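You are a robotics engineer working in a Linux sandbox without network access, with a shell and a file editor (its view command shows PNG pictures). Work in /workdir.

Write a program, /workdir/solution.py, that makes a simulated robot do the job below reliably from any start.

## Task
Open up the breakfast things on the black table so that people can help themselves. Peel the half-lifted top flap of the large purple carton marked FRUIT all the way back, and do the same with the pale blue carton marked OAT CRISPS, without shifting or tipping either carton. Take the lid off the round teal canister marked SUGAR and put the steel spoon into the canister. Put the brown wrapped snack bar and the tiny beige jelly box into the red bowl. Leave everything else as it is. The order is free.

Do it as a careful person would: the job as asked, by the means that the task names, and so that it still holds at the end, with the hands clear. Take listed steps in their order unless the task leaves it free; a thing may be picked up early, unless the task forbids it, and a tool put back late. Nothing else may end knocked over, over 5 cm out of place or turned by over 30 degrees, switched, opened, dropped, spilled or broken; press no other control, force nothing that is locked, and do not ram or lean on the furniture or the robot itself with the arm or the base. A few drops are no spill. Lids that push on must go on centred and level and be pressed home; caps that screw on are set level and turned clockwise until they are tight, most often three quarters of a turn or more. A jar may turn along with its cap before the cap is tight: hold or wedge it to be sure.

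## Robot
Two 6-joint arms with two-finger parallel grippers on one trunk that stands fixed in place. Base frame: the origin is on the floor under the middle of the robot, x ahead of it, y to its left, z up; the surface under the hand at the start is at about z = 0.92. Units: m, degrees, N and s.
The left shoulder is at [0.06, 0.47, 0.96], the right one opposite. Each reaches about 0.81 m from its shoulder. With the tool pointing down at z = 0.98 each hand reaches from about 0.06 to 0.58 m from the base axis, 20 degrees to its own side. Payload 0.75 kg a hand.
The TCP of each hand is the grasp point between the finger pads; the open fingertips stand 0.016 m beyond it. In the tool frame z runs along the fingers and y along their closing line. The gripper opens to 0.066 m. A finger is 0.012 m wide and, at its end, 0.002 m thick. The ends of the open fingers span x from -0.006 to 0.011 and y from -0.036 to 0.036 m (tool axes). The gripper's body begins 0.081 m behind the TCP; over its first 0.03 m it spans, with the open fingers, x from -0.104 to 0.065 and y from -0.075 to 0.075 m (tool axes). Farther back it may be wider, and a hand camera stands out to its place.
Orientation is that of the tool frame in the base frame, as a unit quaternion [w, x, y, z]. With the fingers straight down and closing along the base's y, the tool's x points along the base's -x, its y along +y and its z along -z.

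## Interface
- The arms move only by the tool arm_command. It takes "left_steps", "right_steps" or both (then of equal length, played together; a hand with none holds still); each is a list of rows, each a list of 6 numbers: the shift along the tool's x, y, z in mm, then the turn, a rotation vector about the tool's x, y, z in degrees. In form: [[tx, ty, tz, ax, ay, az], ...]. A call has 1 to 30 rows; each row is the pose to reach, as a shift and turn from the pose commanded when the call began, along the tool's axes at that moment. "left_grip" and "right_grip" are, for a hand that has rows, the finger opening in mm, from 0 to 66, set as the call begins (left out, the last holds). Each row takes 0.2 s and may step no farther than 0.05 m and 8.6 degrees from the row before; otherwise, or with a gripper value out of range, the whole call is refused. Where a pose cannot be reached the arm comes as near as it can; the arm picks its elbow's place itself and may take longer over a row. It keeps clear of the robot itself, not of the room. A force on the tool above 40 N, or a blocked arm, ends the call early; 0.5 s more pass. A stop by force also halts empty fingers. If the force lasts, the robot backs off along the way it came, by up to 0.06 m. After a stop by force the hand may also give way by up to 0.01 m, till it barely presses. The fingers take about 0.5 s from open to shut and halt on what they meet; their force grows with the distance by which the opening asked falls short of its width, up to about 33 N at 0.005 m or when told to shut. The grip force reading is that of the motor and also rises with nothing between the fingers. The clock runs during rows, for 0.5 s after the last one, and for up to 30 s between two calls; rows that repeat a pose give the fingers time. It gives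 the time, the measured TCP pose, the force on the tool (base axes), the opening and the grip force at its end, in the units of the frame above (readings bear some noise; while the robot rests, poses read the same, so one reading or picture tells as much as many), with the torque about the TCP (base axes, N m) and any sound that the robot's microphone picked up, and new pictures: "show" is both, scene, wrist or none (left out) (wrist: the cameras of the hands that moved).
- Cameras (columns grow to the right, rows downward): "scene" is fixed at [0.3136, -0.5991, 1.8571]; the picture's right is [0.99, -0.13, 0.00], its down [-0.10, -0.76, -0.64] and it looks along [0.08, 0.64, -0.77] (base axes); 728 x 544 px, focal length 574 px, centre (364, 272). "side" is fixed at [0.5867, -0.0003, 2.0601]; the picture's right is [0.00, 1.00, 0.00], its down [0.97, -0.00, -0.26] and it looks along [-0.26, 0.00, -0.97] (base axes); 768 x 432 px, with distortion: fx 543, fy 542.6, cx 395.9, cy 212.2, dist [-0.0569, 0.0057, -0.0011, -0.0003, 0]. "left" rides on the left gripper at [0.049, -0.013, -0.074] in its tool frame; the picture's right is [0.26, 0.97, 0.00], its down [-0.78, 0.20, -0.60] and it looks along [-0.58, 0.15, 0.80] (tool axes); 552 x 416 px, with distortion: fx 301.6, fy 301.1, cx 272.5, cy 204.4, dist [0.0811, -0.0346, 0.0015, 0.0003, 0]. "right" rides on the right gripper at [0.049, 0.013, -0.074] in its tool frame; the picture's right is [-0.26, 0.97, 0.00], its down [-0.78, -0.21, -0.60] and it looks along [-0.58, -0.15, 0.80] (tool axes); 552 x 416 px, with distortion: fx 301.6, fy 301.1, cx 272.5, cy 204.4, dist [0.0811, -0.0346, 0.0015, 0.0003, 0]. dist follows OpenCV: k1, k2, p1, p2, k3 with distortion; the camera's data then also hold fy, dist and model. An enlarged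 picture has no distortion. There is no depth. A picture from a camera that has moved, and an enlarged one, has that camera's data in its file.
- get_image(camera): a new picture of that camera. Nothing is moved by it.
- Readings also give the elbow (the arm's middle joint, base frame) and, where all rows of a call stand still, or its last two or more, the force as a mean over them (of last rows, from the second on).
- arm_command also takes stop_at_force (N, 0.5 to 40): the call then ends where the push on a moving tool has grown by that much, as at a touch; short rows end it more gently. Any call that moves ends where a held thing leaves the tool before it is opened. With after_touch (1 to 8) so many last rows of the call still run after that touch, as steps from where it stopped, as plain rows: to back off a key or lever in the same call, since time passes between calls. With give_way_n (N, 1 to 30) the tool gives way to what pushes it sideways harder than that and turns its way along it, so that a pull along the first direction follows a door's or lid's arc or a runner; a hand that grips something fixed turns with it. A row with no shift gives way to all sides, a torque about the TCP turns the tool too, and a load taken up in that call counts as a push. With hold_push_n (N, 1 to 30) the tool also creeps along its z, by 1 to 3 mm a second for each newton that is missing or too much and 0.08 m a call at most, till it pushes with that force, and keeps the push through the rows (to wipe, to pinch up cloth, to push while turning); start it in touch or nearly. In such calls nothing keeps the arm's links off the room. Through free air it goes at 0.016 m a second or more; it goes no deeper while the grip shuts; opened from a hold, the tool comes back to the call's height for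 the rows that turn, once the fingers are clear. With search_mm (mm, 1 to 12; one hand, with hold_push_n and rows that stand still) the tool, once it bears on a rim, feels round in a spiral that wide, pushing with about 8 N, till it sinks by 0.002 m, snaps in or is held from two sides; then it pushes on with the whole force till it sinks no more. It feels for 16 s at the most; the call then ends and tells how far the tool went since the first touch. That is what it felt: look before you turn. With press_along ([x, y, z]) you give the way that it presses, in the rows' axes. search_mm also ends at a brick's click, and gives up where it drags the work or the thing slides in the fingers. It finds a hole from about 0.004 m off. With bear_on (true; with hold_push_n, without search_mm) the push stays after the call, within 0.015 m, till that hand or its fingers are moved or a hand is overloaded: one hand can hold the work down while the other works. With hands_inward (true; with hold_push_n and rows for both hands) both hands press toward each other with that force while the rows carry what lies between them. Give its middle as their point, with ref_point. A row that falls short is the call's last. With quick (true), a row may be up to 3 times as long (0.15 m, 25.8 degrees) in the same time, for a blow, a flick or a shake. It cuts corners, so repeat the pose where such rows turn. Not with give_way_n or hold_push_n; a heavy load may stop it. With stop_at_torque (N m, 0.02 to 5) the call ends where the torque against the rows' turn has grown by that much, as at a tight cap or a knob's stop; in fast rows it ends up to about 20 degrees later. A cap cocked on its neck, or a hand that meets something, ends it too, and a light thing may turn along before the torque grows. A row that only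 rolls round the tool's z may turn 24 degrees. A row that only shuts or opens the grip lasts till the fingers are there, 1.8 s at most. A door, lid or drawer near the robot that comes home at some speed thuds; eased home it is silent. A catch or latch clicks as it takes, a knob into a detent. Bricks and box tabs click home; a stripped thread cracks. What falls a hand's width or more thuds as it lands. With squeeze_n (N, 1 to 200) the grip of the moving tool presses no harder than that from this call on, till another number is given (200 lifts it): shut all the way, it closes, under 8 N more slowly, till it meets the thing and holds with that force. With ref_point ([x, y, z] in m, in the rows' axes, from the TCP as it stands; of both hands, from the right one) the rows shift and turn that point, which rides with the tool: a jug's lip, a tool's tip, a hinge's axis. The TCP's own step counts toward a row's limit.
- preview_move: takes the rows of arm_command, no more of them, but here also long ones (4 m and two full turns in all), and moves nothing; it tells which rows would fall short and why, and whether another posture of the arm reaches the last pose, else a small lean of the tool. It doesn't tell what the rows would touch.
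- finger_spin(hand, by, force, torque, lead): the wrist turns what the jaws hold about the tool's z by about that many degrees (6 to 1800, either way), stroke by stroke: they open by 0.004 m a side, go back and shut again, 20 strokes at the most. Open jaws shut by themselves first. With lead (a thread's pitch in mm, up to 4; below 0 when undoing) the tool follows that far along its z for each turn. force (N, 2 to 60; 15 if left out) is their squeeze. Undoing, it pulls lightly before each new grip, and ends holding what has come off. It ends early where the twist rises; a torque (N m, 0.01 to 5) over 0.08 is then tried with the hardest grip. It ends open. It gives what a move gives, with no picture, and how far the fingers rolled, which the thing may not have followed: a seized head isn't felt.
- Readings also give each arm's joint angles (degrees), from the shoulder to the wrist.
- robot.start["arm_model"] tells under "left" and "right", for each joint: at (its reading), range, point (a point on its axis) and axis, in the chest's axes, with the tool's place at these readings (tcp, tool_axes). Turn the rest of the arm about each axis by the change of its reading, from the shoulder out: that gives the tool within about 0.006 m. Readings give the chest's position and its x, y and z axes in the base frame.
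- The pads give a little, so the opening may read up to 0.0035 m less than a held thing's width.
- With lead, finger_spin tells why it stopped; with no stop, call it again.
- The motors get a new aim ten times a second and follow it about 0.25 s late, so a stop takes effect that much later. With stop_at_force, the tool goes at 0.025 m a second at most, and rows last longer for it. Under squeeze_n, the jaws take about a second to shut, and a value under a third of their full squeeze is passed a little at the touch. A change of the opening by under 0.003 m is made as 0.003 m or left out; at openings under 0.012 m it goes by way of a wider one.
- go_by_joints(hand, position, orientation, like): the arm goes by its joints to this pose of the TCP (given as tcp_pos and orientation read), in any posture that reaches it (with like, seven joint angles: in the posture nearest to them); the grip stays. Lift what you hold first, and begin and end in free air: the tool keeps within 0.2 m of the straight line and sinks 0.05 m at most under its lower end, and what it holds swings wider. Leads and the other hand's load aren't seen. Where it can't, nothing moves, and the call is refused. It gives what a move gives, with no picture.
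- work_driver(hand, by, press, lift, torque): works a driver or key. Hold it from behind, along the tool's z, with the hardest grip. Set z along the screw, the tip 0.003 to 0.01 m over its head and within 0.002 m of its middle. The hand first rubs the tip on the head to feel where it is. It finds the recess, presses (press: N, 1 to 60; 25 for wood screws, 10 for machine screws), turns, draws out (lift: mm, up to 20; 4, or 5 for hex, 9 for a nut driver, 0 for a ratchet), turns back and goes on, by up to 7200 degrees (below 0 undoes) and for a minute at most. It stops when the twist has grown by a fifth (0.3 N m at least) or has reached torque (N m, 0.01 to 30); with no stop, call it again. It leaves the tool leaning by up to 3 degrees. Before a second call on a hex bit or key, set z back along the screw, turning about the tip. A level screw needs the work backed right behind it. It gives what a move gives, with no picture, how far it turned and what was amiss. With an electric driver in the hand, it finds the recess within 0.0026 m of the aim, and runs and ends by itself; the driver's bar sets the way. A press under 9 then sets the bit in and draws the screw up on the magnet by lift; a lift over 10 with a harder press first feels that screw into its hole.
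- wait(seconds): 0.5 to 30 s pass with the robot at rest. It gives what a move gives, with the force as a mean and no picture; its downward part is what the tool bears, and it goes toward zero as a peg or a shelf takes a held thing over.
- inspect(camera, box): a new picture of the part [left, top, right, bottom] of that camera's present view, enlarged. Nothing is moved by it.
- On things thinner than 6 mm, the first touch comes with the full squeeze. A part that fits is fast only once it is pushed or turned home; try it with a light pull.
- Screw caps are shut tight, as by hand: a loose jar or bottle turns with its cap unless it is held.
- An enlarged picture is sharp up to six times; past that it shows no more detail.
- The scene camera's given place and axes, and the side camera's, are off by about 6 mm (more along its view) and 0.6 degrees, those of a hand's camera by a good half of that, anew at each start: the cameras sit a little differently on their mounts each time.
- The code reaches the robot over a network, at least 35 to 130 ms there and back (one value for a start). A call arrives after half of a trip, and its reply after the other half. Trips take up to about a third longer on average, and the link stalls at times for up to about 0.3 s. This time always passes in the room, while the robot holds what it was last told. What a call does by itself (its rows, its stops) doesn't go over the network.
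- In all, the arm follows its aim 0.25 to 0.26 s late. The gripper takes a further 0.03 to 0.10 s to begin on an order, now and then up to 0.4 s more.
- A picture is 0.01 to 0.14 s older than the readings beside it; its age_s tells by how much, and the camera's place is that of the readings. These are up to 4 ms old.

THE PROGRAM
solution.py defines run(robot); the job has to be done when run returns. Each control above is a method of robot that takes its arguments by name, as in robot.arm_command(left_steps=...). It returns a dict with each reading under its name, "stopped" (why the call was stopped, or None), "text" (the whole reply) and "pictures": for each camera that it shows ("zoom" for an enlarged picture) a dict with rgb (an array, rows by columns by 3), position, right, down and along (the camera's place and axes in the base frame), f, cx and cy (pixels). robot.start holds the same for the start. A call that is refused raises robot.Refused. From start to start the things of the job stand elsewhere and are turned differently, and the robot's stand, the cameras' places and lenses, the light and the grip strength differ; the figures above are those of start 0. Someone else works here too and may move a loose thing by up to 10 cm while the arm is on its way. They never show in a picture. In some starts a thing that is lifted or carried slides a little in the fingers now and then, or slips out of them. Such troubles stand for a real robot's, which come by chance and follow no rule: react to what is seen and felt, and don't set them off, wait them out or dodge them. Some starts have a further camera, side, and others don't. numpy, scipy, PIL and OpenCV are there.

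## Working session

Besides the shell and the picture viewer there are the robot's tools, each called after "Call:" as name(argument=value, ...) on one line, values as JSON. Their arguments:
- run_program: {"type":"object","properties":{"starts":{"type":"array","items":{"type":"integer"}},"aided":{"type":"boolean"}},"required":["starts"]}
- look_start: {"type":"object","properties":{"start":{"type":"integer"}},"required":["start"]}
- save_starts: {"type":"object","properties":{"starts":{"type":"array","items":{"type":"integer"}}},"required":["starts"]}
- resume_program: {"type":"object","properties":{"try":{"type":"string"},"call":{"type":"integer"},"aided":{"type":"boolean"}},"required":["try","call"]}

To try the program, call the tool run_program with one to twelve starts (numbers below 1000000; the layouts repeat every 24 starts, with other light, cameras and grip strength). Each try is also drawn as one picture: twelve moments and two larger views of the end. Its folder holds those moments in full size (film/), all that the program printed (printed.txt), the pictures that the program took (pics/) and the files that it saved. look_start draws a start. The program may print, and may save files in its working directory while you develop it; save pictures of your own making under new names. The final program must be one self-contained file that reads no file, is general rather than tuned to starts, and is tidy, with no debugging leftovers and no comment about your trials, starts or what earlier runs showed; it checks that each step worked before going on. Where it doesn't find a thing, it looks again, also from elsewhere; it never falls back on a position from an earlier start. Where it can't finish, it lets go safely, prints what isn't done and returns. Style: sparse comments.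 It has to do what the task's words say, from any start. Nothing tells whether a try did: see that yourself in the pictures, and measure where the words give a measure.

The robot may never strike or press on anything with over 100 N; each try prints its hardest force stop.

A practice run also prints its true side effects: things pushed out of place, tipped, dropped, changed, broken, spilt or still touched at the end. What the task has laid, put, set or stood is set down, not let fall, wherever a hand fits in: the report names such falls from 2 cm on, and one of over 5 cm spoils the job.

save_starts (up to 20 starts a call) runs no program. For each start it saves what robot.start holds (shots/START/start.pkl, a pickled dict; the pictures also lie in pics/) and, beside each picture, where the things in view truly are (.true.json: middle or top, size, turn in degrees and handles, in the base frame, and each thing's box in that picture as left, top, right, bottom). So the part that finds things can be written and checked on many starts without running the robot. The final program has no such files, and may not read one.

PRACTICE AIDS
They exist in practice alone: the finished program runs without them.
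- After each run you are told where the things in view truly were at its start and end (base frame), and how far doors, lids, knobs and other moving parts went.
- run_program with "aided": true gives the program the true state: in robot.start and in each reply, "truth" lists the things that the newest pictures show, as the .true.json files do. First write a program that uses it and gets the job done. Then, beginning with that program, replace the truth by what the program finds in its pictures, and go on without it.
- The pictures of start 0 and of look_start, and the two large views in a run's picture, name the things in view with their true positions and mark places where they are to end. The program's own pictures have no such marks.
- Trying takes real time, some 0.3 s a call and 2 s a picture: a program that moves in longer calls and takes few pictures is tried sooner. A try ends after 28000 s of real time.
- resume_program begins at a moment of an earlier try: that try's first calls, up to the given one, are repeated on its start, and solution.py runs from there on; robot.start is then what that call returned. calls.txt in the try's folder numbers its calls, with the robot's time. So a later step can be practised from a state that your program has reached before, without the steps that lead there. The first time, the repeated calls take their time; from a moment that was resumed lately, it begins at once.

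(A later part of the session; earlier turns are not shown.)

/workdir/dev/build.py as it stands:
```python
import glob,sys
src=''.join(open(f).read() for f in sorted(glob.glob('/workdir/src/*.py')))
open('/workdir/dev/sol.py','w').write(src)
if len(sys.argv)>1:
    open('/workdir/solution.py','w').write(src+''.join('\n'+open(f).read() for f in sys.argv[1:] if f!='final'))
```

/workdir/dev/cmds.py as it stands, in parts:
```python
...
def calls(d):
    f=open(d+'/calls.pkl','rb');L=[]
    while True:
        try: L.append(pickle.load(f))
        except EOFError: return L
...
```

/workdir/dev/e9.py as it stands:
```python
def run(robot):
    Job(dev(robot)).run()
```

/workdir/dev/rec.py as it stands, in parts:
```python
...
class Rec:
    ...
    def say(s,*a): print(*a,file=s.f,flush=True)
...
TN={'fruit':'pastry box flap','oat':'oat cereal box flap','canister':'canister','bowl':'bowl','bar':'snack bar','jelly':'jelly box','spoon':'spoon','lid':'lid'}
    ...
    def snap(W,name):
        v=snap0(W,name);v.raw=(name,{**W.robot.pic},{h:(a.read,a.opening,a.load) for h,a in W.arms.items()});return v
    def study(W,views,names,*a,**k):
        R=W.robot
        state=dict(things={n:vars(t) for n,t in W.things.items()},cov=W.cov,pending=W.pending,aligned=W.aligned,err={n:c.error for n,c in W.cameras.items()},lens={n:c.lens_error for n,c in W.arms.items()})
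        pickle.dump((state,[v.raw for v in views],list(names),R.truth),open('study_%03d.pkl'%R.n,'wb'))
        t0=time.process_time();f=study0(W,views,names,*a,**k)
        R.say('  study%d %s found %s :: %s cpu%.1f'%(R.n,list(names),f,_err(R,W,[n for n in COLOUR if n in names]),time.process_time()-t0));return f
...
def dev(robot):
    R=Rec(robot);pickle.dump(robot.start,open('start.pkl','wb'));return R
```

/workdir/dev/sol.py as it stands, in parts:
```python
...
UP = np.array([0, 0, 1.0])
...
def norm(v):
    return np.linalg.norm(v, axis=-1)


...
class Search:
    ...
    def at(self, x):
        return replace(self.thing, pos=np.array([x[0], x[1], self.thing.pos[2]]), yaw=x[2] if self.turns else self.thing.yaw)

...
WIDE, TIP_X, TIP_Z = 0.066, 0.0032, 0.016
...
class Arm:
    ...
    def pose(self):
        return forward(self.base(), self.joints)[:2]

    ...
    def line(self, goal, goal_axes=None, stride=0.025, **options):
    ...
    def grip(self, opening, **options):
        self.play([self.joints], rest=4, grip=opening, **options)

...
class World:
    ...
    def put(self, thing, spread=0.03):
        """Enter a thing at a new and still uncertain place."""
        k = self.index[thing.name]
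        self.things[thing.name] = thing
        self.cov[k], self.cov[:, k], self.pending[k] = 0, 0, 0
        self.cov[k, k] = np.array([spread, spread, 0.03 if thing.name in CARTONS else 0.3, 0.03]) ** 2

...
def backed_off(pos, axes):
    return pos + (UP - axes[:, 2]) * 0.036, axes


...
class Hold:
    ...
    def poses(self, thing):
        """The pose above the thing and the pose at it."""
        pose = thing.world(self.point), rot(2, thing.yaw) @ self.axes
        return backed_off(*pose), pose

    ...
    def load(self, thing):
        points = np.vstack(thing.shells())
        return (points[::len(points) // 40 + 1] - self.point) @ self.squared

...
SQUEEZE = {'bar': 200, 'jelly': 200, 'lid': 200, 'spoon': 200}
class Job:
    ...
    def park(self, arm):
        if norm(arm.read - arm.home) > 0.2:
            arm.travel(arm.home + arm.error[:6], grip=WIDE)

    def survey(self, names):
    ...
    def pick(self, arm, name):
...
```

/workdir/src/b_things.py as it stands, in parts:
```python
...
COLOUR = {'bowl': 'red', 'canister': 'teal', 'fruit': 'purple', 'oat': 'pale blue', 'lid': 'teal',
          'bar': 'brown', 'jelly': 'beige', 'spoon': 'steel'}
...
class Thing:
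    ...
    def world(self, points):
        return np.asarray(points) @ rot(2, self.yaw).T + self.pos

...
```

```bash
cd /workdir; python3 dev/build.py dev/rec.py dev/e9.py
```

```text
(no output)
```

Call:
run_program(starts=[0,2], aided=true)

```text
start 0: the program ran to its end; ended at 292 s after 238 calls; force stops 0; side effects: jelly box broken; picture: runs/014_start0/film.png
truly, at the start (base frame, m): pastry box flap middle [0.552, 0.208, 1.13], turned to 39.6 degrees (shut 0.0, open 170.0); oat cereal box flap middle [0.552, -0.042, 1.135], turned to 39.8 degrees (shut 0.0, open 170.0); canister middle [0.386, 0.162, 0.987], turned 76.0 degrees; spoon middle [0.343, 0.324, 0.929], turned 164.0 degrees; snack bar middle [0.341, -0.225, 0.931], turned 60.0 degrees; bowl middle [0.364, -0.055, 0.946], turned 172.0 degrees; jelly box middle [0.565, -0.3, 0.945], turned -176.0 degrees; lid middle [0.386, 0.162, 1.063], turned 76.0 degrees; sponge middle [0.57, -0.495, 0.936]; pastry pack middle [0.539, 0.262, 0.994], turned -90.0 degrees; raisin box middle [0.347, -0.788, 0.987], turned 0.0 degrees; pastry pack middle [0.561, 0.262, 0.994], turned -90.0 degrees; camera power brick middle [0.595, 0.385, 0.935], turned -90.0 degrees; pastry box middle [0.55, 0.208, 1.015], turned -90.0 degrees; shortbread box middle [0.583, -0.675, 0.957], turned -87.0 degrees; can of soup middle [0.478, -0.79, 0.975], turned -70.0 degrees
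truly, at the end (base frame, m): pastry box flap middle [0.607, 0.208, 1.117], turned to 170.0 degrees (shut 0.0, open 170.0); oat cereal box flap middle [0.602, -0.042, 1.124], turned to 170.0 degrees (shut 0.0, open 170.0); canister middle [0.386, 0.162, 0.987], turned 76.0 degrees; spoon middle [0.406, 0.152, 1.01], turned 148.0 degrees; snack bar middle [0.364, -0.313, 0.931], turned 59.0 degrees; bowl middle [0.364, -0.055, 0.946], turned 172.0 degrees; jelly box middle [0.565, -0.3, 0.945], turned -175.0 degrees; lid middle [0.401, 0.403, 0.942], turned 94.0 degrees; pastry pack middle [0.539, 0.262, 0.994], turned -90.0 degrees; sponge middle [0.57, -0.495, 0.936]; pastry pack middle [0.561, 0.262, 0.994], turned -90.0 degrees; raisin box middle [0.347, -0.788, 0.987], turned 0.0 degrees; camera power brick middle [0.595, 0.385, 0.935], turned -90.0 degrees; pastry box middle [0.55, 0.208, 1.015], turned -90.0 degrees; shortbread box middle [0.583, -0.675, 0.957], turned -87.0 degrees; camera mains cord middle [0.416, 0.474, 0.761]
truly, parts that move: pastry box flap turns from 0 (shut) to 170 (open) degrees: 39.6 at the start, 39.6 to 170 on the way, 170 at the end; oat cereal box flap turns from 0 (shut) to 170 (open) degrees: 39.8 at the start, 39.8 to 170 on the way, 170 at the end; right table drawer slides from 0 (shut) to 330 (open) mm: 0 at the start, 0 to 0 on the way, 0 at the end; left table drawer slides from 0 (shut) to 330 (open) mm: 0 at the start, 0 to 0 on the way, 0 at the end
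bar the fingers missed the bar
jelly the fingers missed the jelly

start 2: the program ran to its end; ended at 315 s after 270 calls; force stops 0; side effects: jelly box broken; picture: runs/014_start2/film.png
truly, at the start (base frame, m): pastry box flap middle [0.552, 0.214, 1.13], turned to 39.6 degrees (shut 0.0, open 170.0); oat cereal box flap middle [0.552, -0.036, 1.135], turned to 39.8 degrees (shut 0.0, open 170.0); canister middle [0.434, 0.149, 0.987], turned -89.0 degrees; spoon middle [0.444, 0.359, 0.929], turned -91.0 degrees; snack bar middle [0.345, -0.193, 0.931], turned 74.0 degrees; bowl middle [0.376, -0.009, 0.946], turned 172.0 degrees; jelly box middle [0.566, -0.304, 0.945], turned 17.0 degrees; raisin box middle [0.347, -0.688, 0.987], turned 0.0 degrees; can of soup middle [0.478, -0.69, 0.975], turned -70.0 degrees; sponge middle [0.57, -0.395, 0.936]; lid middle [0.434, 0.149, 1.063], turned -89.0 degrees; shortbread box middle [0.583, -0.575, 0.957], turned -87.0 degrees; pastry pack middle [0.561, 0.268, 0.994], turned -90.0 degrees; camera power brick middle [0.595, 0.485, 0.935], turned -90.0 degrees; rice cake box middle [0.365, -0.816, 1.005], turned -96.0 degrees; pastry box middle [0.55, 0.214, 1.015], turned -90.0 degrees
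truly, at the end (base frame, m): pastry box flap middle [0.607, 0.214, 1.117], turned to 170.0 degrees (shut 0.0, open 170.0); oat cereal box flap middle [0.601, -0.037, 1.124], turned to 170.0 degrees (shut 0.0, open 170.0); canister middle [0.434, 0.149, 0.987], turned -89.0 degrees; spoon middle [0.453, 0.132, 1.011], turned 134.0 degrees; snack bar middle [0.378, -0.015, 0.961], turned 61.0 degrees; bowl middle [0.376, -0.009, 0.946], turned 172.0 degrees; jelly box middle [0.358, 0.0, 0.95], turned 63.0 degrees; raisin box middle [0.347, -0.688, 0.987], turned 0.0 degrees; lid middle [0.338, 0.256, 0.942], turned -89.0 degrees; can of soup middle [0.478, -0.69, 0.975], turned -70.0 degrees; pastry pack middle [0.561, 0.268, 0.994], turned -90.0 degrees; camera power brick middle [0.595, 0.485, 0.935], turned -90.0 degrees; sponge middle [0.57, -0.395, 0.936]; shortbread box middle [0.583, -0.575, 0.957], turned -87.0 degrees; pastry box middle [0.55, 0.214, 1.015], turned -90.0 degrees; rice cake box middle [0.365, -0.816, 1.005], turned -96.0 degrees
truly, parts that move: pastry box flap turns from 0 (shut) to 170 (open) degrees: 39.6 at the start, 39.6 to 170 on the way, 170 at the end; oat cereal box flap turns from 0 (shut) to 170 (open) degrees: 39.8 at the start, 39.8 to 170 on the way, 170 at the end; right table drawer slides from 0 (shut) to 330 (open) mm: 0 at the start, 0 to 0 on the way, 0 at the end; left table drawer slides from 0 (shut) to 330 (open) mm: 0 at the start, 0 to 0 on the way, 0 at the end
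jelly the jelly is not in view
```

```bash
cd /workdir; head -75 runs/014_start0/dev.txt | cut -c1-210
```

```text
#1 pic scene
#2 pic side
#3 t2 l rows7 end[91.1, -190.2, -61.7, 2.9, -10.0, 34.9] grip66.0 -> tcp[0.2112, 0.2776, 1.2149] F[1.0, 2.0, -10.0] op0.0660 gf0  
#4 pic left
#5 t5 l rows11 end[-17.0, 171.2, -20.0, -4.9, -10.5, 59.7] grip66.0 -> tcp[0.3206, 0.4129, 1.2382] F[2.0, -1.0, -3.0] op0.0660 gf0  
#6 pic left
#7 t6 l rows4 end[-45.6, 38.4, 29.4, 1.3, 14.9, -3.0] grip66.0 -> tcp[0.3572, 0.3606, 1.2351] F[-9.0, 7.0, -17.0] op0.0660 gf0  
#8 pic left
#9 t10 l rows15 end[106.4, -76.8, 63.0, 14.6, 11.0, -89.6] grip66.0 -> tcp[0.305, 0.4684, 1.1568] F[11.0, -1.0, 10.0] op0.0660 gf0  
#10 t12 r rows7 end[91.9, 190.1, -61.3, -3.1, -10.1, -35.1] grip66.0 -> tcp[0.2119, -0.2761, 1.2141] F[3.0, -1.0, -9.0] op0.0660 gf0  
#11 pic right
#12 t15 r rows11 end[-14.9, -172.2, -20.4, 4.8, -10.6, -59.5] grip66.0 -> tcp[0.3161, -0.4144, 1.2405] F[-6.0, 0.0, -8.0] op0.0660 gf0  
#13 pic right
#14 t17 r rows4 end[-46.2, -41.5, 33.7, -2.1, 15.0, 2.7] grip66.0 -> tcp[0.3599, -0.3608, 1.2328] F[-10.0, -6.0, -17.0] op0.0660 gf0  
#15 pic right
#16 t20 r rows15 end[106.9, 77.0, 60.9, -13.9, 10.3, 89.6] grip66.0 -> tcp[0.3074, -0.4694, 1.1557] F[11.0, 1.0, 9.0] op0.0660 gf0  
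  study16 ['bowl', 'canister', 'fruit', 'oat', 'bar', 'jelly', 'spoon'] found ['bowl', 'canister', 'fruit', 'oat', 'bar', 'jelly', 'spoon'] :: bowl 7,-1/0 | canister 4,-1/0 | fruit 5,-2/-0 fl40(40) piv[0.577, 0
#17 t30 r rows10 end[-38.0, 249.0, 143.1, 3.9, -2.8, -58.6] grip66.0 -> tcp[0.342, -0.2218, 1.0184] F[2.0, -0.0, 6.0] op0.0660 gf0  
#18 pic right
#19 pic scene
  study19 ['bar'] found ['bar'] :: bar 3,-1/0 cpu0.2
#20 t31 r rows2 end[-1.5, -0.0, 6.6, -1.0, 0.6, -0.6] grip62.0 -> tcp[0.342, -0.2204, 1.0103] F[-3.0, -2.0, 3.0] op0.0619 gf0  
#21 t32 r rows3 end[-0.5, -0.6, 9.2, -0.2, -0.4, 0.4] gripNone -> tcp[0.3442, -0.2201, 1.0017] F[2.0, 2.0, 6.0] op0.0619 gf0  
#22 t34 r rows3 end[0.9, 1.3, 11.2, 0.2, 0.2, -0.1] gripNone -> tcp[0.3445, -0.2211, 0.9917] F[2.0, 1.0, 8.0] op0.0619 gf0  
#23 t35 r rows3 end[0.0, 2.2, 11.8, -0.0, -0.1, -0.3] gripNone -> tcp[0.3433, -0.2199, 0.979] F[2.0, 1.0, 7.0] op0.0619 gf0  
#24 t36 r rows3 end[0.3, 0.6, 10.0, -0.3, 0.1, -0.3] gripNone -> tcp[0.3431, -0.22, 0.9687] F[1.0, 2.0, 6.0] op0.0619 gf0  
#25 t37 r rows3 end[-0.0, 0.5, 10.4, 0.0, -0.1, 0.1] gripNone -> tcp[0.343, -0.2198, 0.9594] F[1.0, 1.0, 7.0] op0.0619 gf0  
#26 t38 r rows3 end[0.0, 0.6, 11.9, -0.1, -0.0, 0.1] gripNone -> tcp[0.3433, -0.2196, 0.9469] F[1.0, 2.0, 6.0] op0.0619 gf0  
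#27 t39 r rows2 end[0.3, 0.1, 2.1, 0.0, 0.0, 0.2] gripNone -> tcp[0.3425, -0.2197, 0.945] F[1.0, 3.0, 6.0] op0.0619 gf0  
#28 t40 r rows3 end[-0.2, -0.4, 2.9, 0.1, 0.1, -0.1] gripNone -> tcp[0.3437, -0.2206, 0.942] F[2.0, 1.0, 7.0] op0.0619 gf0  
#29 t42 r rows3 end[-0.4, 1.1, 2.5, -0.2, -0.1, -0.6] gripNone -> tcp[0.3432, -0.2201, 0.9395] F[1.0, 2.0, 7.0] op0.0619 gf0  
#30 t44 r rows5 end[0.0, 0.0, 0.0, 0.0, 0.0, 0.0] grip0.0 -> tcp[0.3429, -0.22, 0.9376] F[0.0, 0.0, 4.0] op0.0000 gf26  
#31 pic right
#32 t46 r rows5 end[0.0, 0.0, 0.0, 0.0, 0.0, 0.0] grip66.0 -> tcp[0.3429, -0.2199, 0.9363] F[3.0, 2.0, 6.0] op0.0660 gf0  
#33 t47 r rows4 end[0.6, -5.3, -72.2, 0.2, 0.1, 0.8] gripNone -> tcp[0.3418, -0.2218, 0.996] F[-0.0, 0.0, -9.0] op0.0660 gf0  
#34 t49 r rows3 end[2.7, -3.4, -60.0, 0.0, 0.0, 0.7] grip66.0 -> tcp[0.3415, -0.2225, 1.0564] F[-0.0, 0.0, -8.0] op0.0660 gf0  
#35 t51 r rows10 end[-51.9, -221.2, 33.1, 4.7, -11.3, 56.1] grip66.0 -> tcp[0.5543, -0.2964, 1.0469] F[-18.0, -7.0, -7.0] op0.0660 gf0  
#36 pic right
#37 pic scene
  study37 ['jelly'] found ['jelly'] :: jelly 4,-1/0 cpu0.2
#38 t52 r rows2 end[-0.5, -0.6, 13.2, 1.2, 0.8, -0.1] grip57.0 -> tcp[0.5587, -0.2976, 1.0344] F[-20.0, -8.0, -8.0] op0.0569 gf0  
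#39 t54 r rows3 end[1.9, 1.0, 10.6, 0.2, -0.0, -0.4] gripNone -> tcp[0.5617, -0.297, 1.0282] F[4.0, 2.0, 7.0] op0.0569 gf0  
#40 t55 r rows4 end[4.8, 0.9, 14.3, 0.1, 0.6, -0.3] gripNone -> tcp[0.561, -0.2978, 1.0127] F[4.0, 1.0, 6.0] op0.0569 gf0  
#41 t56 r rows3 end[1.6, 1.7, 10.0, -0.2, -0.0, -0.2] gripNone -> tcp[0.5618, -0.2966, 1.0036] F[4.0, 2.0, 7.0] op0.0569 gf0  
#42 t58 r rows3 end[1.6, 0.8, 11.6, -0.1, 0.0, 0.0] gripNone -> tcp[0.563, -0.2958, 0.9921] F[4.0, 1.0, 7.0] op0.0569 gf0  
#43 t59 r rows3 end[1.5, 0.1, 10.7, 0.0, 0.0, 0.0] gripNone -> tcp[0.5635, -0.2955, 0.9812] F[4.0, 1.0, 7.0] op0.0569 gf0  
#44 t60 r rows3 end[0.8, 0.0, 10.5, 0.1, 0.0, 0.0] gripNone -> tcp[0.5646, -0.295, 0.9707] F[4.0, 3.0, 5.0] op0.0569 gf0  
#45 t61 r rows3 end[0.1, -0.7, 2.7, 0.1, 0.0, 0.1] gripNone -> tcp[0.5651, -0.2955, 0.9674] F[1.0, 0.0, 6.0] op0.0569 gf0  
#46 t62 r rows2 end[0.4, -0.2, 2.0, -0.2, -0.2, -0.2] gripNone -> tcp[0.5653, -0.2954, 0.9624] F[6.0, 4.0, 5.0] op0.0569 gf0  
#47 t63 r rows2 end[0.0, -0.3, -0.3, -0.2, -0.1, -0.2] gripNone -> tcp[0.5653, -0.2958, 0.9621] F[-0.0, 1.0, 4.0] op0.0569 gf0  
#48 t65 r rows5 end[-0.0, 0.0, -0.0, -0.0, 0.0, -0.0] grip0.0 -> tcp[0.5658, -0.2961, 0.9611] F[13.0, 6.0, 10.0] op0.0098 gf24  
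#49 pic right
#50 t67 r rows5 end[0.0, 0.0, 0.0, 0.0, 0.0, 0.0] grip66.0 -> tcp[0.5655, -0.297, 0.9602] F[7.0, 3.0, 4.0] op0.0660 gf0  
#51 t69 r rows4 end[-9.3, -4.1, -71.1, 0.2, -0.0, 0.8] gripNone -> tcp[0.5603, -0.2994, 1.0146] F[-1.0, -2.0, -8.0] op0.0660 gf0  
#52 t73 r rows18 end[74.8, 207.2, -263.6, 35.3, -53.3, -88.1] grip66.0 -> tcp[0.4201, -0.0784, 1.2485] F[9.0, 17.0, 10.0] op0.0660 gf0  
#53 t74 r rows3 end[3.9, 55.4, 28.5, -1.0, -1.6, 0.5] grip66.0 -> tcp[0.4265, -0.0785, 1.1877] F[7.0, 17.0, 6.0] op0.0660 gf0  
#54 pic right
#55 pic scene
  study55 ['oat'] found ['oat'] :: oat 4,-2/-0 fl40(40) piv[0.574, -0.042, 1.118] cpu0.2
#56 t76 r rows3 end[5.2, -1.0, 9.6, -0.1, 0.1, -0.1] gripNone -> tcp[0.4356, -0.0838, 1.1888] F[4.0, 10.0, 4.0] op0.0660 gf0  
#57 t77 r rows3 end[0.5, 0.7, 13.6, -0.5, 0.2, -0.5] gripNone -> tcp[0.4447, -0.0862, 1.1907] F[-10.0, -13.0, -7.0] op0.0660 gf0  
#58 t78 r rows4 end[-1.4, 3.5, 17.2, -0.9, -0.0, -0.4] gripNone -> tcp[0.4579, -0.0793, 1.1809] F[-9.0, -14.0, -8.0] op0.0660 gf0  
#59 t79 r rows3 end[4.6, -2.6, 10.4, 0.1, 0.3, 0.2] gripNone -> tcp[0.4695, -0.0818, 1.179] F[-11.0, -13.0, -8.0] op0.0660 gf0  
#60 t81 r rows3 end[1.8, -2.6, 10.4, 0.2, -0.1, -0.1] gripNone -> tcp[0.4805, -0.0804, 1.1788] F[-8.0, -7.0, -2.0] op0.0660 gf0  
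#61 t82 r rows3 end[3.2, -0.9, 10.5, -0.2, 0.5, -0.3] gripNone -> tcp[0.4912, -0.0805, 1.1752] F[-10.0, -15.0, -7.0] op0.0660 gf0  
#62 pic right
#63 pic scene
  study63 ['oat'] found ['oat'] :: oat 4,-1/-0 fl40(40) piv[0.574, -0.042, 1.118] cpu0.2
#64 t83 r rows3 end[1.5, -2.3, 4.4, 0.2, -0.1, -0.2] gripNone -> tcp[0.4958, -0.082, 1.1739] F[-12.0, -13.0, -7.0] op0.0660 gf0  
#65 t84 r rows3 end[0.2, -3.6, 4.6, 0.1, -0.3, 0.2] gripNone -> tcp[0.5015, -0.0806, 1.1756] F[-12.0, -13.0, -7.0] op0.0660 gf0  
#66 t86 r rows3 end[1.4, -1.5, 4.2, -0.2, 0.1, -0.0] gripNone -> tcp[0.5066, -0.0803, 1.1759] F[-11.0, -14.0, -8.0] op0.0660 gf0  
#67 t87 r rows3 end[1.6, -1.1, 4.1, -0.1, 0.2, -0.1] gripNone -> tcp[0.5111, -0.0813, 1.1749] F[-12.0, -13.0, -7.0] op0.0660 gf0  
#68 t88 r rows3 end[0.8, -2.2, 4.3, -0.0, 0.1, -0.2] gripNone -> tcp[0.5157, -0.0789, 1.1758] F[-11.0, -16.0, -9.0] op0.0660 gf0  
#69 t89 r rows3 end[3.3, -1.1, 4.4, -0.2, 0.2, 0.4] gripNone -> tcp[0.5212, -0.0818, 1.1751] F[-12.0, -15.0, -8.0] op0.0660 gf0  
#70 t90 r rows3 end[0.3, -1.7, 4.3, 0.3, 0.1, -0.3] gripNone -> tcp[0.5262, -0.081, 1.1745] F[-12.0, -14.0, -7.0] op0.0660 gf0  
```

View /workdir/runs/014_start2/film.png

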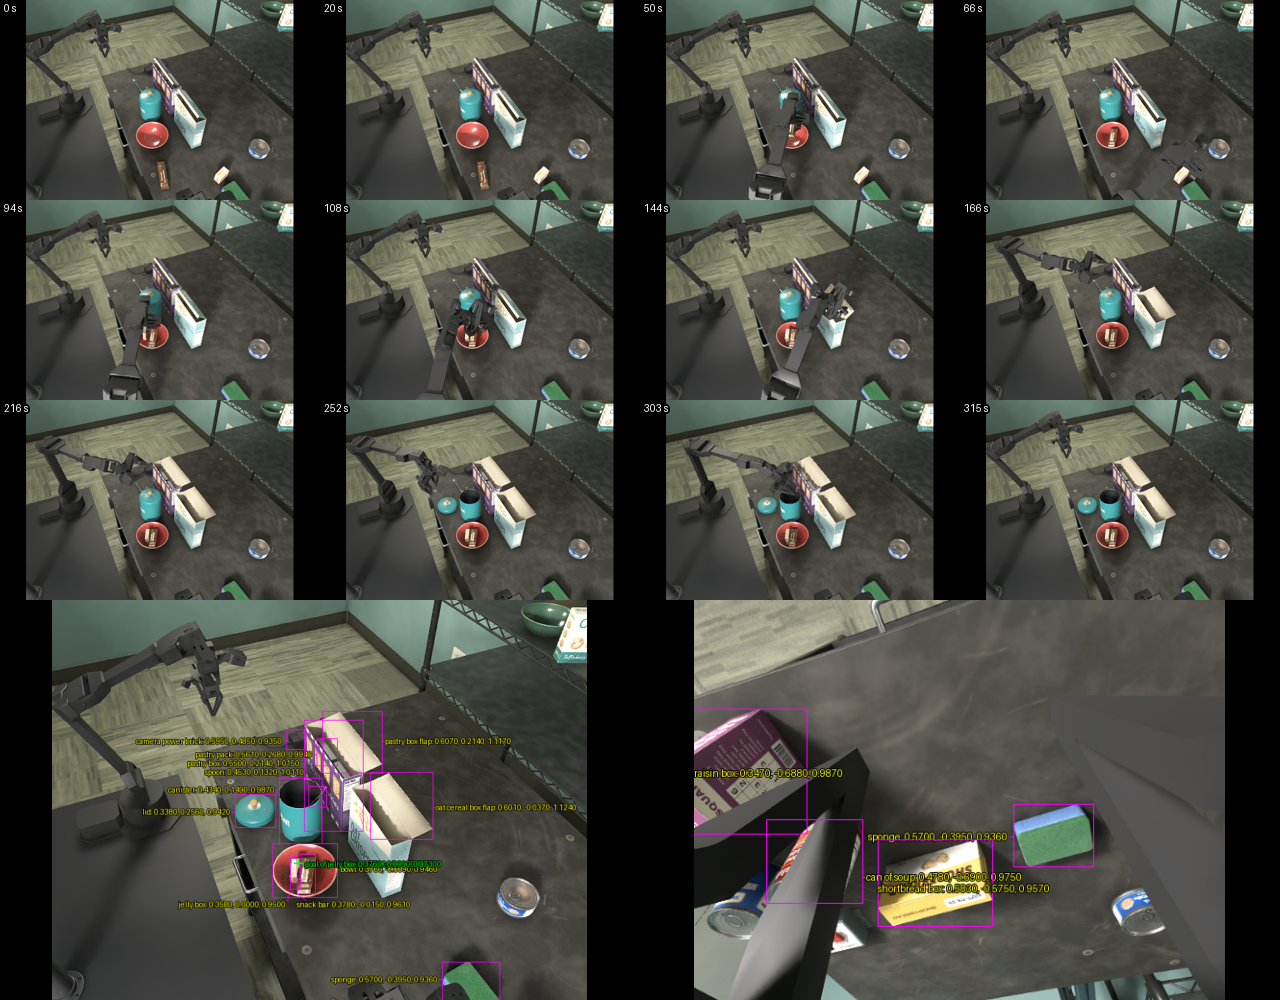

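```bash
cd /workdir; grep -E "study|grip[0-9.]+ .*gf[1-9]" runs/014_start2/dev.txt | cut -c1-170; ls runs/014_start2/pics | grep -E "(left|right).png" | tr '\n' ' '; cat dev/mont.py
```

```text
  study16 ['bowl', 'canister', 'fruit', 'oat', 'bar', 'jelly', 'spoon'] found ['bowl', 'canister', 'fruit', 'oat', 'bar', 'jelly', 'spoon'] :: bowl 5,-5/0 | canister 3,-6
  study19 ['bar'] found ['bar'] :: bar 2,-2/-0 cpu0.2
#30 t43 r rows5 end[0.0, -0.0, -0.0, -0.0, 0.0, 0.0] grip0.0 -> tcp[0.345, -0.1918, 0.9382] F[-4.0, -4.0, 4.0] op0.0325 gf26  
  study37 ['bowl'] found ['bowl'] :: bowl 5,-6/0 cpu0.1
  study49 ['bar'] found ['bar'] :: bar 5,1/1 cpu0.1
  study53 ['jelly'] found ['jelly'] :: jelly 2,-2/-1 cpu0.1
#64 t80 r rows5 end[0.0, 0.0, 0.0, 0.0, 0.0, 0.0] grip0.0 -> tcp[0.5654, -0.3016, 0.9581] F[6.0, 3.0, 4.0] op0.0123 gf19  
  study71 ['bowl'] found ['bowl'] :: bowl 5,-6/0 cpu0.2
  study84 ['jelly'] found [] :: jelly -7,2/-2 cpu0.2
  study89 ['oat'] found ['oat'] :: oat 2,-5/-0 fl39(40) piv[0.574, -0.036, 1.118] cpu0.2
  study97 ['oat'] found ['oat'] :: oat 2,-5/-0 fl39(40) piv[0.574, -0.036, 1.118] cpu0.2
  study134 ['oat'] found ['oat'] :: oat 2,-4/-0 fl170(170) piv[0.573, -0.036, 1.118] cpu0.2
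  study140 ['fruit'] found ['fruit'] :: fruit 2,-6/-0 fl39(40) piv[0.577, 0.214, 1.111] cpu0.2
  study148 ['fruit'] found ['fruit'] :: fruit 2,-6/-0 fl39(40) piv[0.577, 0.214, 1.111] cpu0.1
  study187 ['fruit'] found ['fruit'] :: fruit 2,-7/-0 fl171(170) piv[0.577, 0.214, 1.111] cpu0.2
  study190 ['canister'] found ['canister'] :: canister 3,-5/0 cpu0.2
#201 t233 l rows5 end[0.0, 0.0, 0.0, 0.0, 0.0, 0.0] grip0.0 -> tcp[0.4332, 0.1504, 1.0889] F[15.0, -13.0, 12.0] op0.0196 gf26  
  study208 ['canister'] found ['canister'] :: canister 3,-6/0 cpu0.1
  study220 ['lid'] found ['lid'] :: lid 3,-6/0 cpu0.2
  study224 ['spoon'] found ['spoon'] :: spoon 3,-6/1 cpu0.2
  study227 ['spoon'] found ['spoon'] :: spoon 3,-6/1 cpu0.2
#238 t276 l rows5 end[0.0, 0.0, 0.0, 0.0, 0.0, 0.0] grip0.0 -> tcp[0.4458, 0.4111, 0.9358] F[3.0, 1.0, 8.0] op0.0098 gf26  
  study247 ['canister'] found ['canister'] :: canister 3,-5/0 cpu0.1
  study269 ['canister'] found ['canister'] :: canister 3,-5/0 cpu0.2
000_left.png 000_right.png 004_left.png 006_left.png 009_left.png 013_right.png 015_right.png 017_right.png 022_right.png 037_right.png 043_right.png 052_right.png 057_right.png 061_right.png 076_right.png 083_right.png 093_right.png 098_right.png 104_right.png 113_right.png 151_right.png 155_right.png 162_left.png 170_left.png 209_left.png 213_left.png 216_left.png 230_left.png 235_left.png 243_left.png 247_left.png 251_left.png 254_left.png 268_left.png 275_left.png 293_left.png 298_left.png import sys
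from PIL import Image, ImageDraw
def mont(files,out,cols=3,scale=1.0,labels=None):
    ims=[Image.open(f).convert('RGB') if isinstance(f,str) else Image.fromarray(f) for f in files]
    w=int(max(i.width for i in ims)*scale);h=int(max(i.height for i in ims)*scale)
    rows=(len(ims)+cols-1)//cols
    M=Image.new('RGB',(w*cols,h*rows))
    for k,i in enumerate(ims):
        i=i.resize((int(i.width*scale),int(i.height*scale)),Image.LANCZOS)
        ImageDraw.Draw(i).text((3,3),str(labels[k]) if labels else (files[k][-28:] if isinstance(files[k],str) else str(k)),fill=(255,255,0))
        M.paste(i,((k%cols)*w,(k//cols)*h))
    M.save(out)
if __name__=='__main__':
    mont(sys.argv[4:],sys.argv[1],int(sys.argv[2]),float(sys.argv[3]))
```

```bash
cd /workdir/runs/014_start2/pics; python3 /workdir/dev/mont.py /workdir/view/m.png 5 0.62 022_right.png 037_right.png 043_right.png 057_right.png 061_right.png 083_right.png 098_right.png 104_right.png 113_right.png 151_right.png 155_right.png 209_left.png 213_left.png 216_left.png 235_left.png 251_left.png 254_left.png 268_left.png 293_left.png 298_left.png
```

```text
(no output)
```

View /workdir/view/m.png

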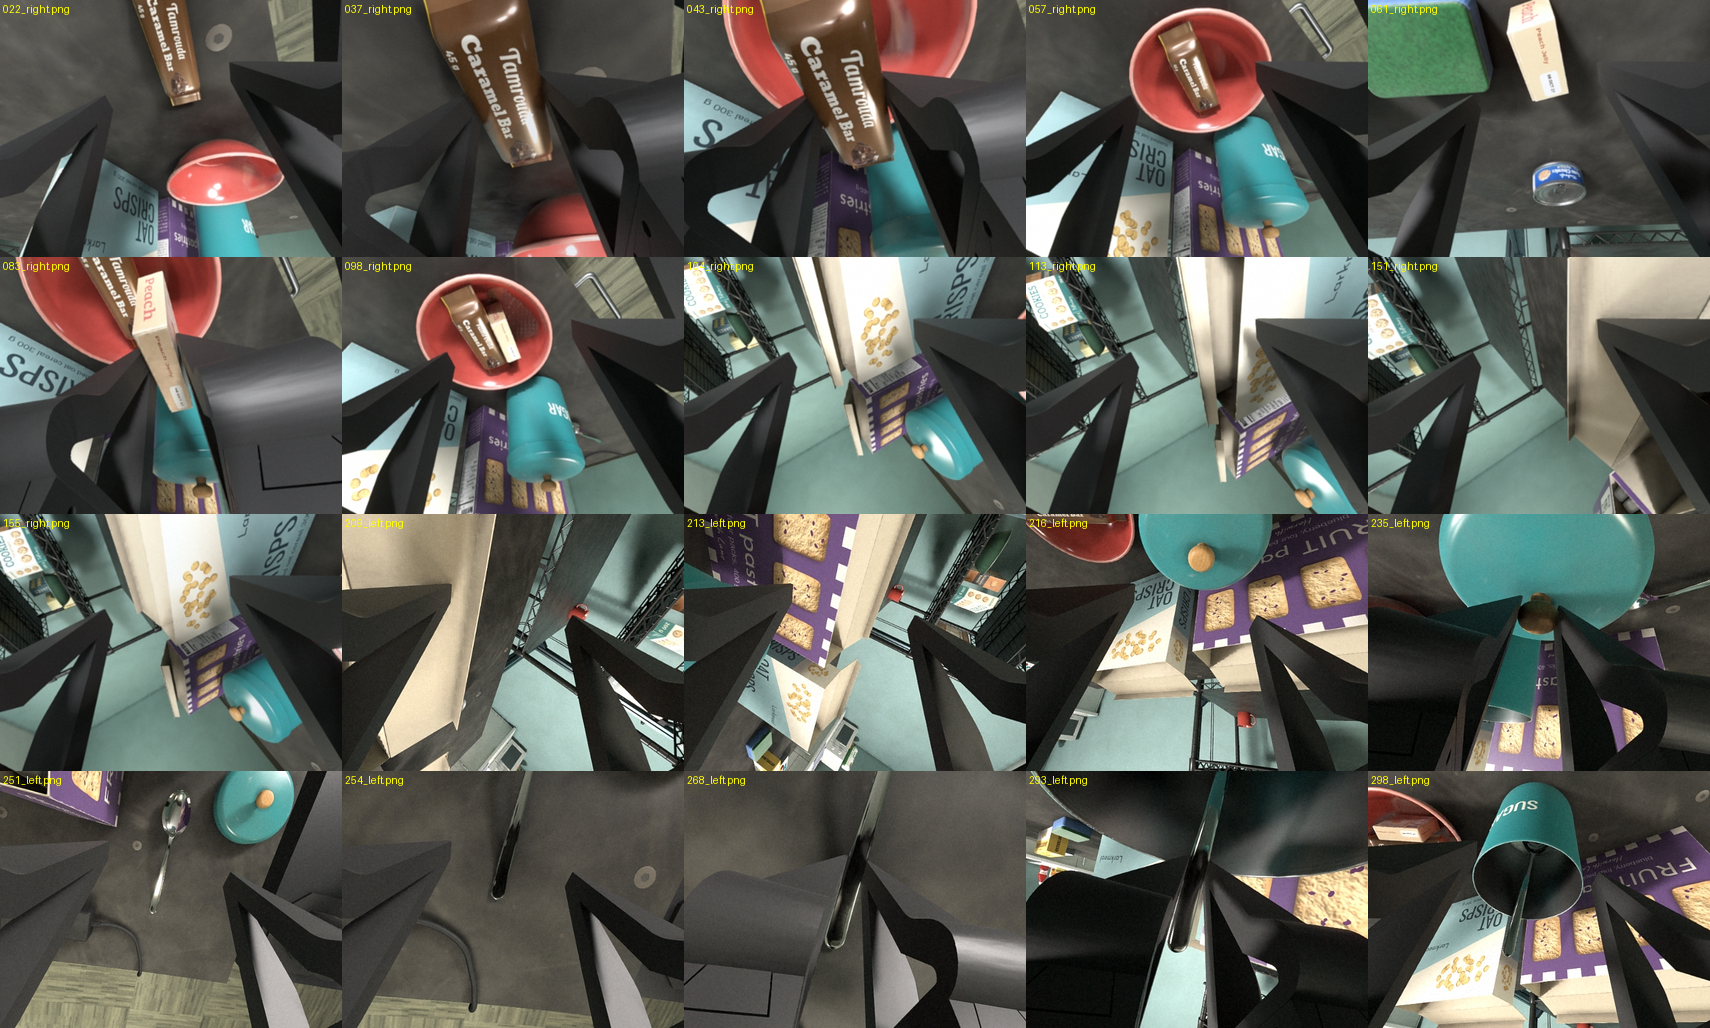

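```bash
cd /workdir
cat > dev/e10.py <<'E'
def run(robot):
    R=dev(robot);J=Job(R);a=J.arms['right'];SQUEEZE.update(jelly=3,bar=3)
    J.survey([n for n in COLOUR if n!='lid'])
    for name in('jelly','bar'):
        for k in range(3):
            try: thing,hold=J.pick(a,name);break
            except Setback as e:
                R.say(e);a.load=None;a.grip(WIDE);a.line(*backed_off(*a.pose));J.park(a);J.world.study([J.world.snap('scene')],[name])
        p=a.pose[0]
        for d in(.08,0): a.line(p+UP*d,stride=.04)
        J.world.snap('right');R.say('held',R.truth[TN[name]])
        a.line(hold.poses(thing)[1][0]+UP*.004)
        for f in((4,5,6,7,8,10,12,14,16,19) if name=='jelly' else (5,7,10,14,20,30)):
            a.grip(0,squeeze_n=f);R.say('squeeze',f,a.opening,R.last['right_grasp_force'])
        a.load=None;a.grip(WIDE,squeeze_n=200);a.line(*backed_off(*a.pose));J.world.put(thing)
E
python3 dev/build.py dev/rec.py dev/e10.py
```

```text
(no output)
```

Call:
run_program(starts=[2], aided=true)

```text
start 2: the program ran to its end; ended at 112 s after 79 calls; force stops 0; side effects: jelly box broken; pastry box flap was not taken as far as it goes; oat box flap was not taken as far as it goes; picture: runs/015_start2/film.png
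truly, at the start (base frame, m): pastry box flap middle [0.552, 0.214, 1.13], turned to 39.6 degrees (shut 0.0, open 170.0); oat cereal box flap middle [0.552, -0.036, 1.135], turned to 39.8 degrees (shut 0.0, open 170.0); canister middle [0.434, 0.149, 0.987], turned -89.0 degrees; spoon middle [0.444, 0.359, 0.929], turned -91.0 degrees; snack bar middle [0.345, -0.193, 0.931], turned 74.0 degrees; bowl middle [0.376, -0.009, 0.946], turned 172.0 degrees; jelly box middle [0.566, -0.304, 0.945], turned 17.0 degrees; raisin box middle [0.347, -0.688, 0.987], turned 0.0 degrees; can of soup middle [0.478, -0.69, 0.975], turned -70.0 degrees; sponge middle [0.57, -0.395, 0.936]; lid middle [0.434, 0.149, 1.063], turned -89.0 degrees; shortbread box middle [0.583, -0.575, 0.957], turned -87.0 degrees; pastry pack middle [0.561, 0.268, 0.994], turned -90.0 degrees; camera power brick middle [0.595, 0.485, 0.935], turned -90.0 degrees; rice cake box middle [0.365, -0.816, 1.005], turned -96.0 degrees; pastry box middle [0.55, 0.214, 1.015], turned -90.0 degrees
truly, at the end (base frame, m): pastry box flap middle [0.552, 0.214, 1.13], turned to 39.6 degrees (shut 0.0, open 170.0); oat cereal box flap middle [0.552, -0.036, 1.135], turned to 39.8 degrees (shut 0.0, open 170.0); canister middle [0.434, 0.149, 0.987], turned -89.0 degrees; spoon middle [0.444, 0.359, 0.929], turned -91.0 degrees; snack bar middle [0.347, -0.19, 0.931], turned 74.0 degrees; bowl middle [0.376, -0.009, 0.946], turned 172.0 degrees; jelly box middle [0.569, -0.304, 0.945], turned 16.0 degrees; oat cereal box middle [0.55, -0.036, 1.019], turned -90.0 degrees; sponge middle [0.57, -0.395, 0.936]; lid middle [0.434, 0.149, 1.063], turned -89.0 degrees; pastry pack middle [0.561, 0.268, 0.994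], turned -90.0 degrees; right table drawer middle [0.425, -0.48, 0.781], slid to 0.0 (shut 0.0, open 0.33); camera power brick middle [0.595, 0.485, 0.935], turned -90.0 degrees; pastry box middle [0.55, 0.214, 1.015], turned -90.0 degrees; pastry pack middle [0.561, 0.16, 0.994], turned -90.0 degrees; left table drawer middle [0.425, 0.15, 0.781], slid to 0.0 (shut 0.0, open 0.33)
truly, parts that move: pastry box flap turns from 0 (shut) to 170 (open) degrees: 39.6 at the start, 39.6 to 39.6 on the way, 39.6 at the end; oat cereal box flap turns from 0 (shut) to 170 (open) degrees: 39.8 at the start, 39.8 to 39.8 on the way, 39.8 at the end; right table drawer slides from 0 (shut) to 330 (open) mm: 0 at the start, 0 to 0 on the way, 0 at the end; left table drawer slides from 0 (shut) to 330 (open) mm: 0 at the start, 0 to 0 on the way, 0 at the end
```

```bash
cd /workdir; grep -E "^(squeeze|held|the)|grip0" runs/015_start2/dev.txt | cut -c1-230 | sed -E 's/rows5 end\[[^]]*\] //'; python3 - <<'E'
import pickle
f=open('/workdir/runs/015_start2/calls.pkl','rb');L=[]
while 1:
    try:L.append(pickle.load(f))
    except EOFError:break
for m,kw,r in L:
    if kw.get('squeeze_n') in(3,12): print(kw['squeeze_n'],r['text'][:900].replace('\n',' | '),r.keys());break
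E
```

```text
#30 t45 r grip0.0 -> tcp[0.5662, -0.3034, 0.9559] F[-2.0, -0.0, 1.0] op0.0224 gf9  
held {'name': 'jelly box', 'centre': [0.565, -0.305, 0.991], 'size': [0.054, 0.029, 0.05], 'yaw': 16.0, 'tilt': 1, 'foot_top_z': [0.966, 1.016]}
#38 t53 r grip0.0 -> tcp[0.5658, -0.3018, 0.9721] F[14.0, 6.0, 3.0] op0.0235 gf4  
squeeze 4 0.0235 4.3
#39 t55 r grip0.0 -> tcp[0.5656, -0.3019, 0.9719] F[12.0, 6.0, 2.0] op0.0235 gf4  
squeeze 5 0.0235 4.1
#40 t56 r grip0.0 -> tcp[0.5655, -0.302, 0.9719] F[11.0, 4.0, 2.0] op0.0235 gf5  
squeeze 6 0.0235 4.9
#41 t58 r grip0.0 -> tcp[0.5656, -0.3022, 0.9716] F[15.0, 6.0, 3.0] op0.0227 gf6  
squeeze 7 0.0227 5.8
#42 t60 r grip0.0 -> tcp[0.5654, -0.3023, 0.9714] F[13.0, 4.0, 3.0] op0.0227 gf7  
squeeze 8 0.0227 6.6
#43 t61 r grip0.0 -> tcp[0.5655, -0.3024, 0.9708] F[11.0, 5.0, 1.0] op0.0218 gf8  
squeeze 10 0.0218 8.0
#44 t63 r grip0.0 -> tcp[0.5654, -0.3025, 0.9708] F[13.0, 6.0, 3.0] op0.0196 gf10  
squeeze 12 0.0196 10.2
#45 t64 r grip0.0 -> tcp[0.5653, -0.3026, 0.9707] F[6.0, 3.0, -0.0] op0.0182 gf11  
squeeze 14 0.0182 11.4
#46 t66 r grip0.0 -> tcp[0.5652, -0.3026, 0.9708] F[7.0, 3.0, 0.0] op0.0165 gf14  
squeeze 16 0.0165 13.7
#47 t67 r grip0.0 -> tcp[0.5652, -0.3026, 0.9709] F[5.0, 2.0, -2.0] op0.0165 gf14  
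squeeze 19 0.0165 13.9
#64 t93 r grip0.0 -> tcp[0.3422, -0.1915, 0.9378] F[1.0, -0.0, 10.0] op0.0456 gf3  
held {'name': 'snack bar', 'centre': [0.344, -0.196, 1.002], 'size': [0.125, 0.034, 0.021], 'yaw': 74.0, 'tilt': 3, 'foot_top_z': [0.988, 1.015]}
#72 t101 r grip0.0 -> tcp[0.3453, -0.1923, 0.949] F[0.0, 0.0, 6.0] op0.0333 gf5  
squeeze 5 0.0333 4.6
#73 t103 r grip0.0 -> tcp[0.3451, -0.1924, 0.9484] F[-1.0, -2.0, 5.0] op0.0333 gf4  
squeeze 7 0.0333 4.4
#74 t104 r grip0.0 -> tcp[0.3452, -0.1922, 0.948] F[-0.0, -1.0, 6.0] op0.0330 gf9  
squeeze 10 0.033 9.3
#75 t106 r grip0.0 -> tcp[0.3449, -0.1921, 0.9477] F[-1.0, -2.0, 4.0] op0.0330 gf12  
squeeze 14 0.033 12.2
#76 t107 r grip0.0 -> tcp[0.3448, -0.1921, 0.9475] F[-1.0, -2.0, 5.0] op0.0328 gf20  
squeeze 20 0.0328 20.4
#77 t109 r grip0.0 -> tcp[0.3447, -0.192, 0.9474] F[-1.0, -2.0, 4.0] op0.0328 gf26  
squeeze 30 0.0328 26.2
3 time_s: 45.1 | left_tcp_pos: [0.3034, 0.4689, 1.1561] | left_orientation: [-0.009, 0.001, 1.0, 0.002] | left_force: [3.4, 0.5, 1.6] | left_mean force: [3.29, -0.19, 0.89] | left_torque: [-0.01, -0.02, 0.0] | left_opening: 0.0661 | left_grasp_force: 0.2 | left_joint angles: [0.4, -18.5, 0.0, 90.5, -0.2, 109.0, 0.2] | left_elbow: [0.021, 0.4701, 1.2631] | right_tcp_pos: [0.5662, -0.3034, 0.9559] | right_orientation: [0.109, -0.165, 0.98, -0.009] | right_force: [-1.7, -0.3, 0.7] | right_mean force: [1.86, 0.65, 2.08] | right_torque: [-0.07, -0.23, 0.01] | right_opening: 0.0224 | right_grasp_force: 9.1 | right_joint angles: [19.4, 28.2, 0.0, 70.5, -3.4, 69.1, 1.2] | right_elbow: [0.2431, -0.4049, 1.1962] | right joints allow a turn about the tool's z of: [170.0, -170.0] | chest position: [0.0001, -0.0, 0.9601] | chest axes: [[1.0, 0.0, 0.0], [0.0, 1.0, 0.0], [0.0, 0.0, 1.0]] dict_keys(['stopped', 'text',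 'time_s', 'left_tcp_pos', 'left_orientation', 'left_force', 'left_mean force', 'left_torque', 'left_opening', 'left_grasp_force', 'left_joint angles', 'left_elbow', 'right_tcp_pos', 'right_orientation', 'right_force', 'right_mean force', 'right_torque', 'right_opening', 'right_grasp_force', 'right_joint angles', 'right_elbow', "right joints allow a turn about the tool's z of", 'chest position', 'chest axes', 'truth'])
```

```bash
cd /workdir; cat > dev/moves.py <<'E'
"""print jumps of things in the truth of a run: python3 dev/moves.py RUNDIR..."""
import pickle,sys,numpy as np
def calls(d):
    f=open(d+'/calls.pkl','rb');L=[]
    while 1:
        try:L.append(pickle.load(f))
        except EOFError:return L
if __name__=='__main__':
  for d in sys.argv[1:]:
    last={};at={}
    for i,(m,kw,r) in enumerate(calls(d)):
        for t in r.get('truth') or []:
            n=t['name'];c=np.array(t['centre'])
            if n in('pastry pack',): continue
            if n in last and np.linalg.norm((c-last[n])[:2])>.012 and abs(c[2]-last[n][2])<.002: print(d[-10:],'#%d..%d'%(at[n],i+1),n,last[n],c,m)
            last[n]=c;at[n]=i+1
E
python3 dev/moves.py runs/014_start0 runs/014_start2; python3 - <<'E'
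import sys;sys.path.insert(0,'/workdir/dev')
from moves import calls
L=calls('/workdir/runs/014_start0')
for i in range(18,33):
    m,kw,r=L[i];print(i+1,m,[t['centre'] for t in r.get('truth') or [] if t['name']=='snack bar'],r.get('right_tcp_pos'))
E
```

```text
014_start0 #19..20 snack bar [ 0.341 -0.225  0.931] [ 0.357 -0.285  0.931] arm_command
014_start0 #20..21 snack bar [ 0.357 -0.285  0.931] [ 0.364 -0.313  0.931] arm_command
19 get_image [[0.341, -0.225, 0.931]] None
20 arm_command [[0.357, -0.285, 0.931]] [0.342, -0.2204, 1.0103]
21 arm_command [[0.364, -0.313, 0.931]] [0.3442, -0.2201, 1.0017]
22 arm_command [[0.364, -0.313, 0.931]] [0.3445, -0.2211, 0.9917]
23 arm_command [[0.364, -0.313, 0.931]] [0.3433, -0.2199, 0.979]
24 arm_command [[0.364, -0.313, 0.931]] [0.3431, -0.22, 0.9687]
25 arm_command [[0.364, -0.313, 0.931]] [0.343, -0.2198, 0.9594]
26 arm_command [[0.364, -0.313, 0.931]] [0.3433, -0.2196, 0.9469]
27 arm_command [[0.364, -0.313, 0.931]] [0.3425, -0.2197, 0.945]
28 arm_command [[0.364, -0.313, 0.931]] [0.3437, -0.2206, 0.942]
29 arm_command [[0.364, -0.313, 0.931]] [0.3432, -0.2201, 0.9395]
30 arm_command [[0.364, -0.313, 0.931]] [0.3429, -0.22, 0.9376]
31 get_image [[0.364, -0.313, 0.931]] None
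32 arm_command [[0.364, -0.313, 0.931]] [0.3429, -0.2199, 0.9363]
33 arm_command [[0.364, -0.313, 0.931]] [0.3418, -0.2218, 0.996]
```

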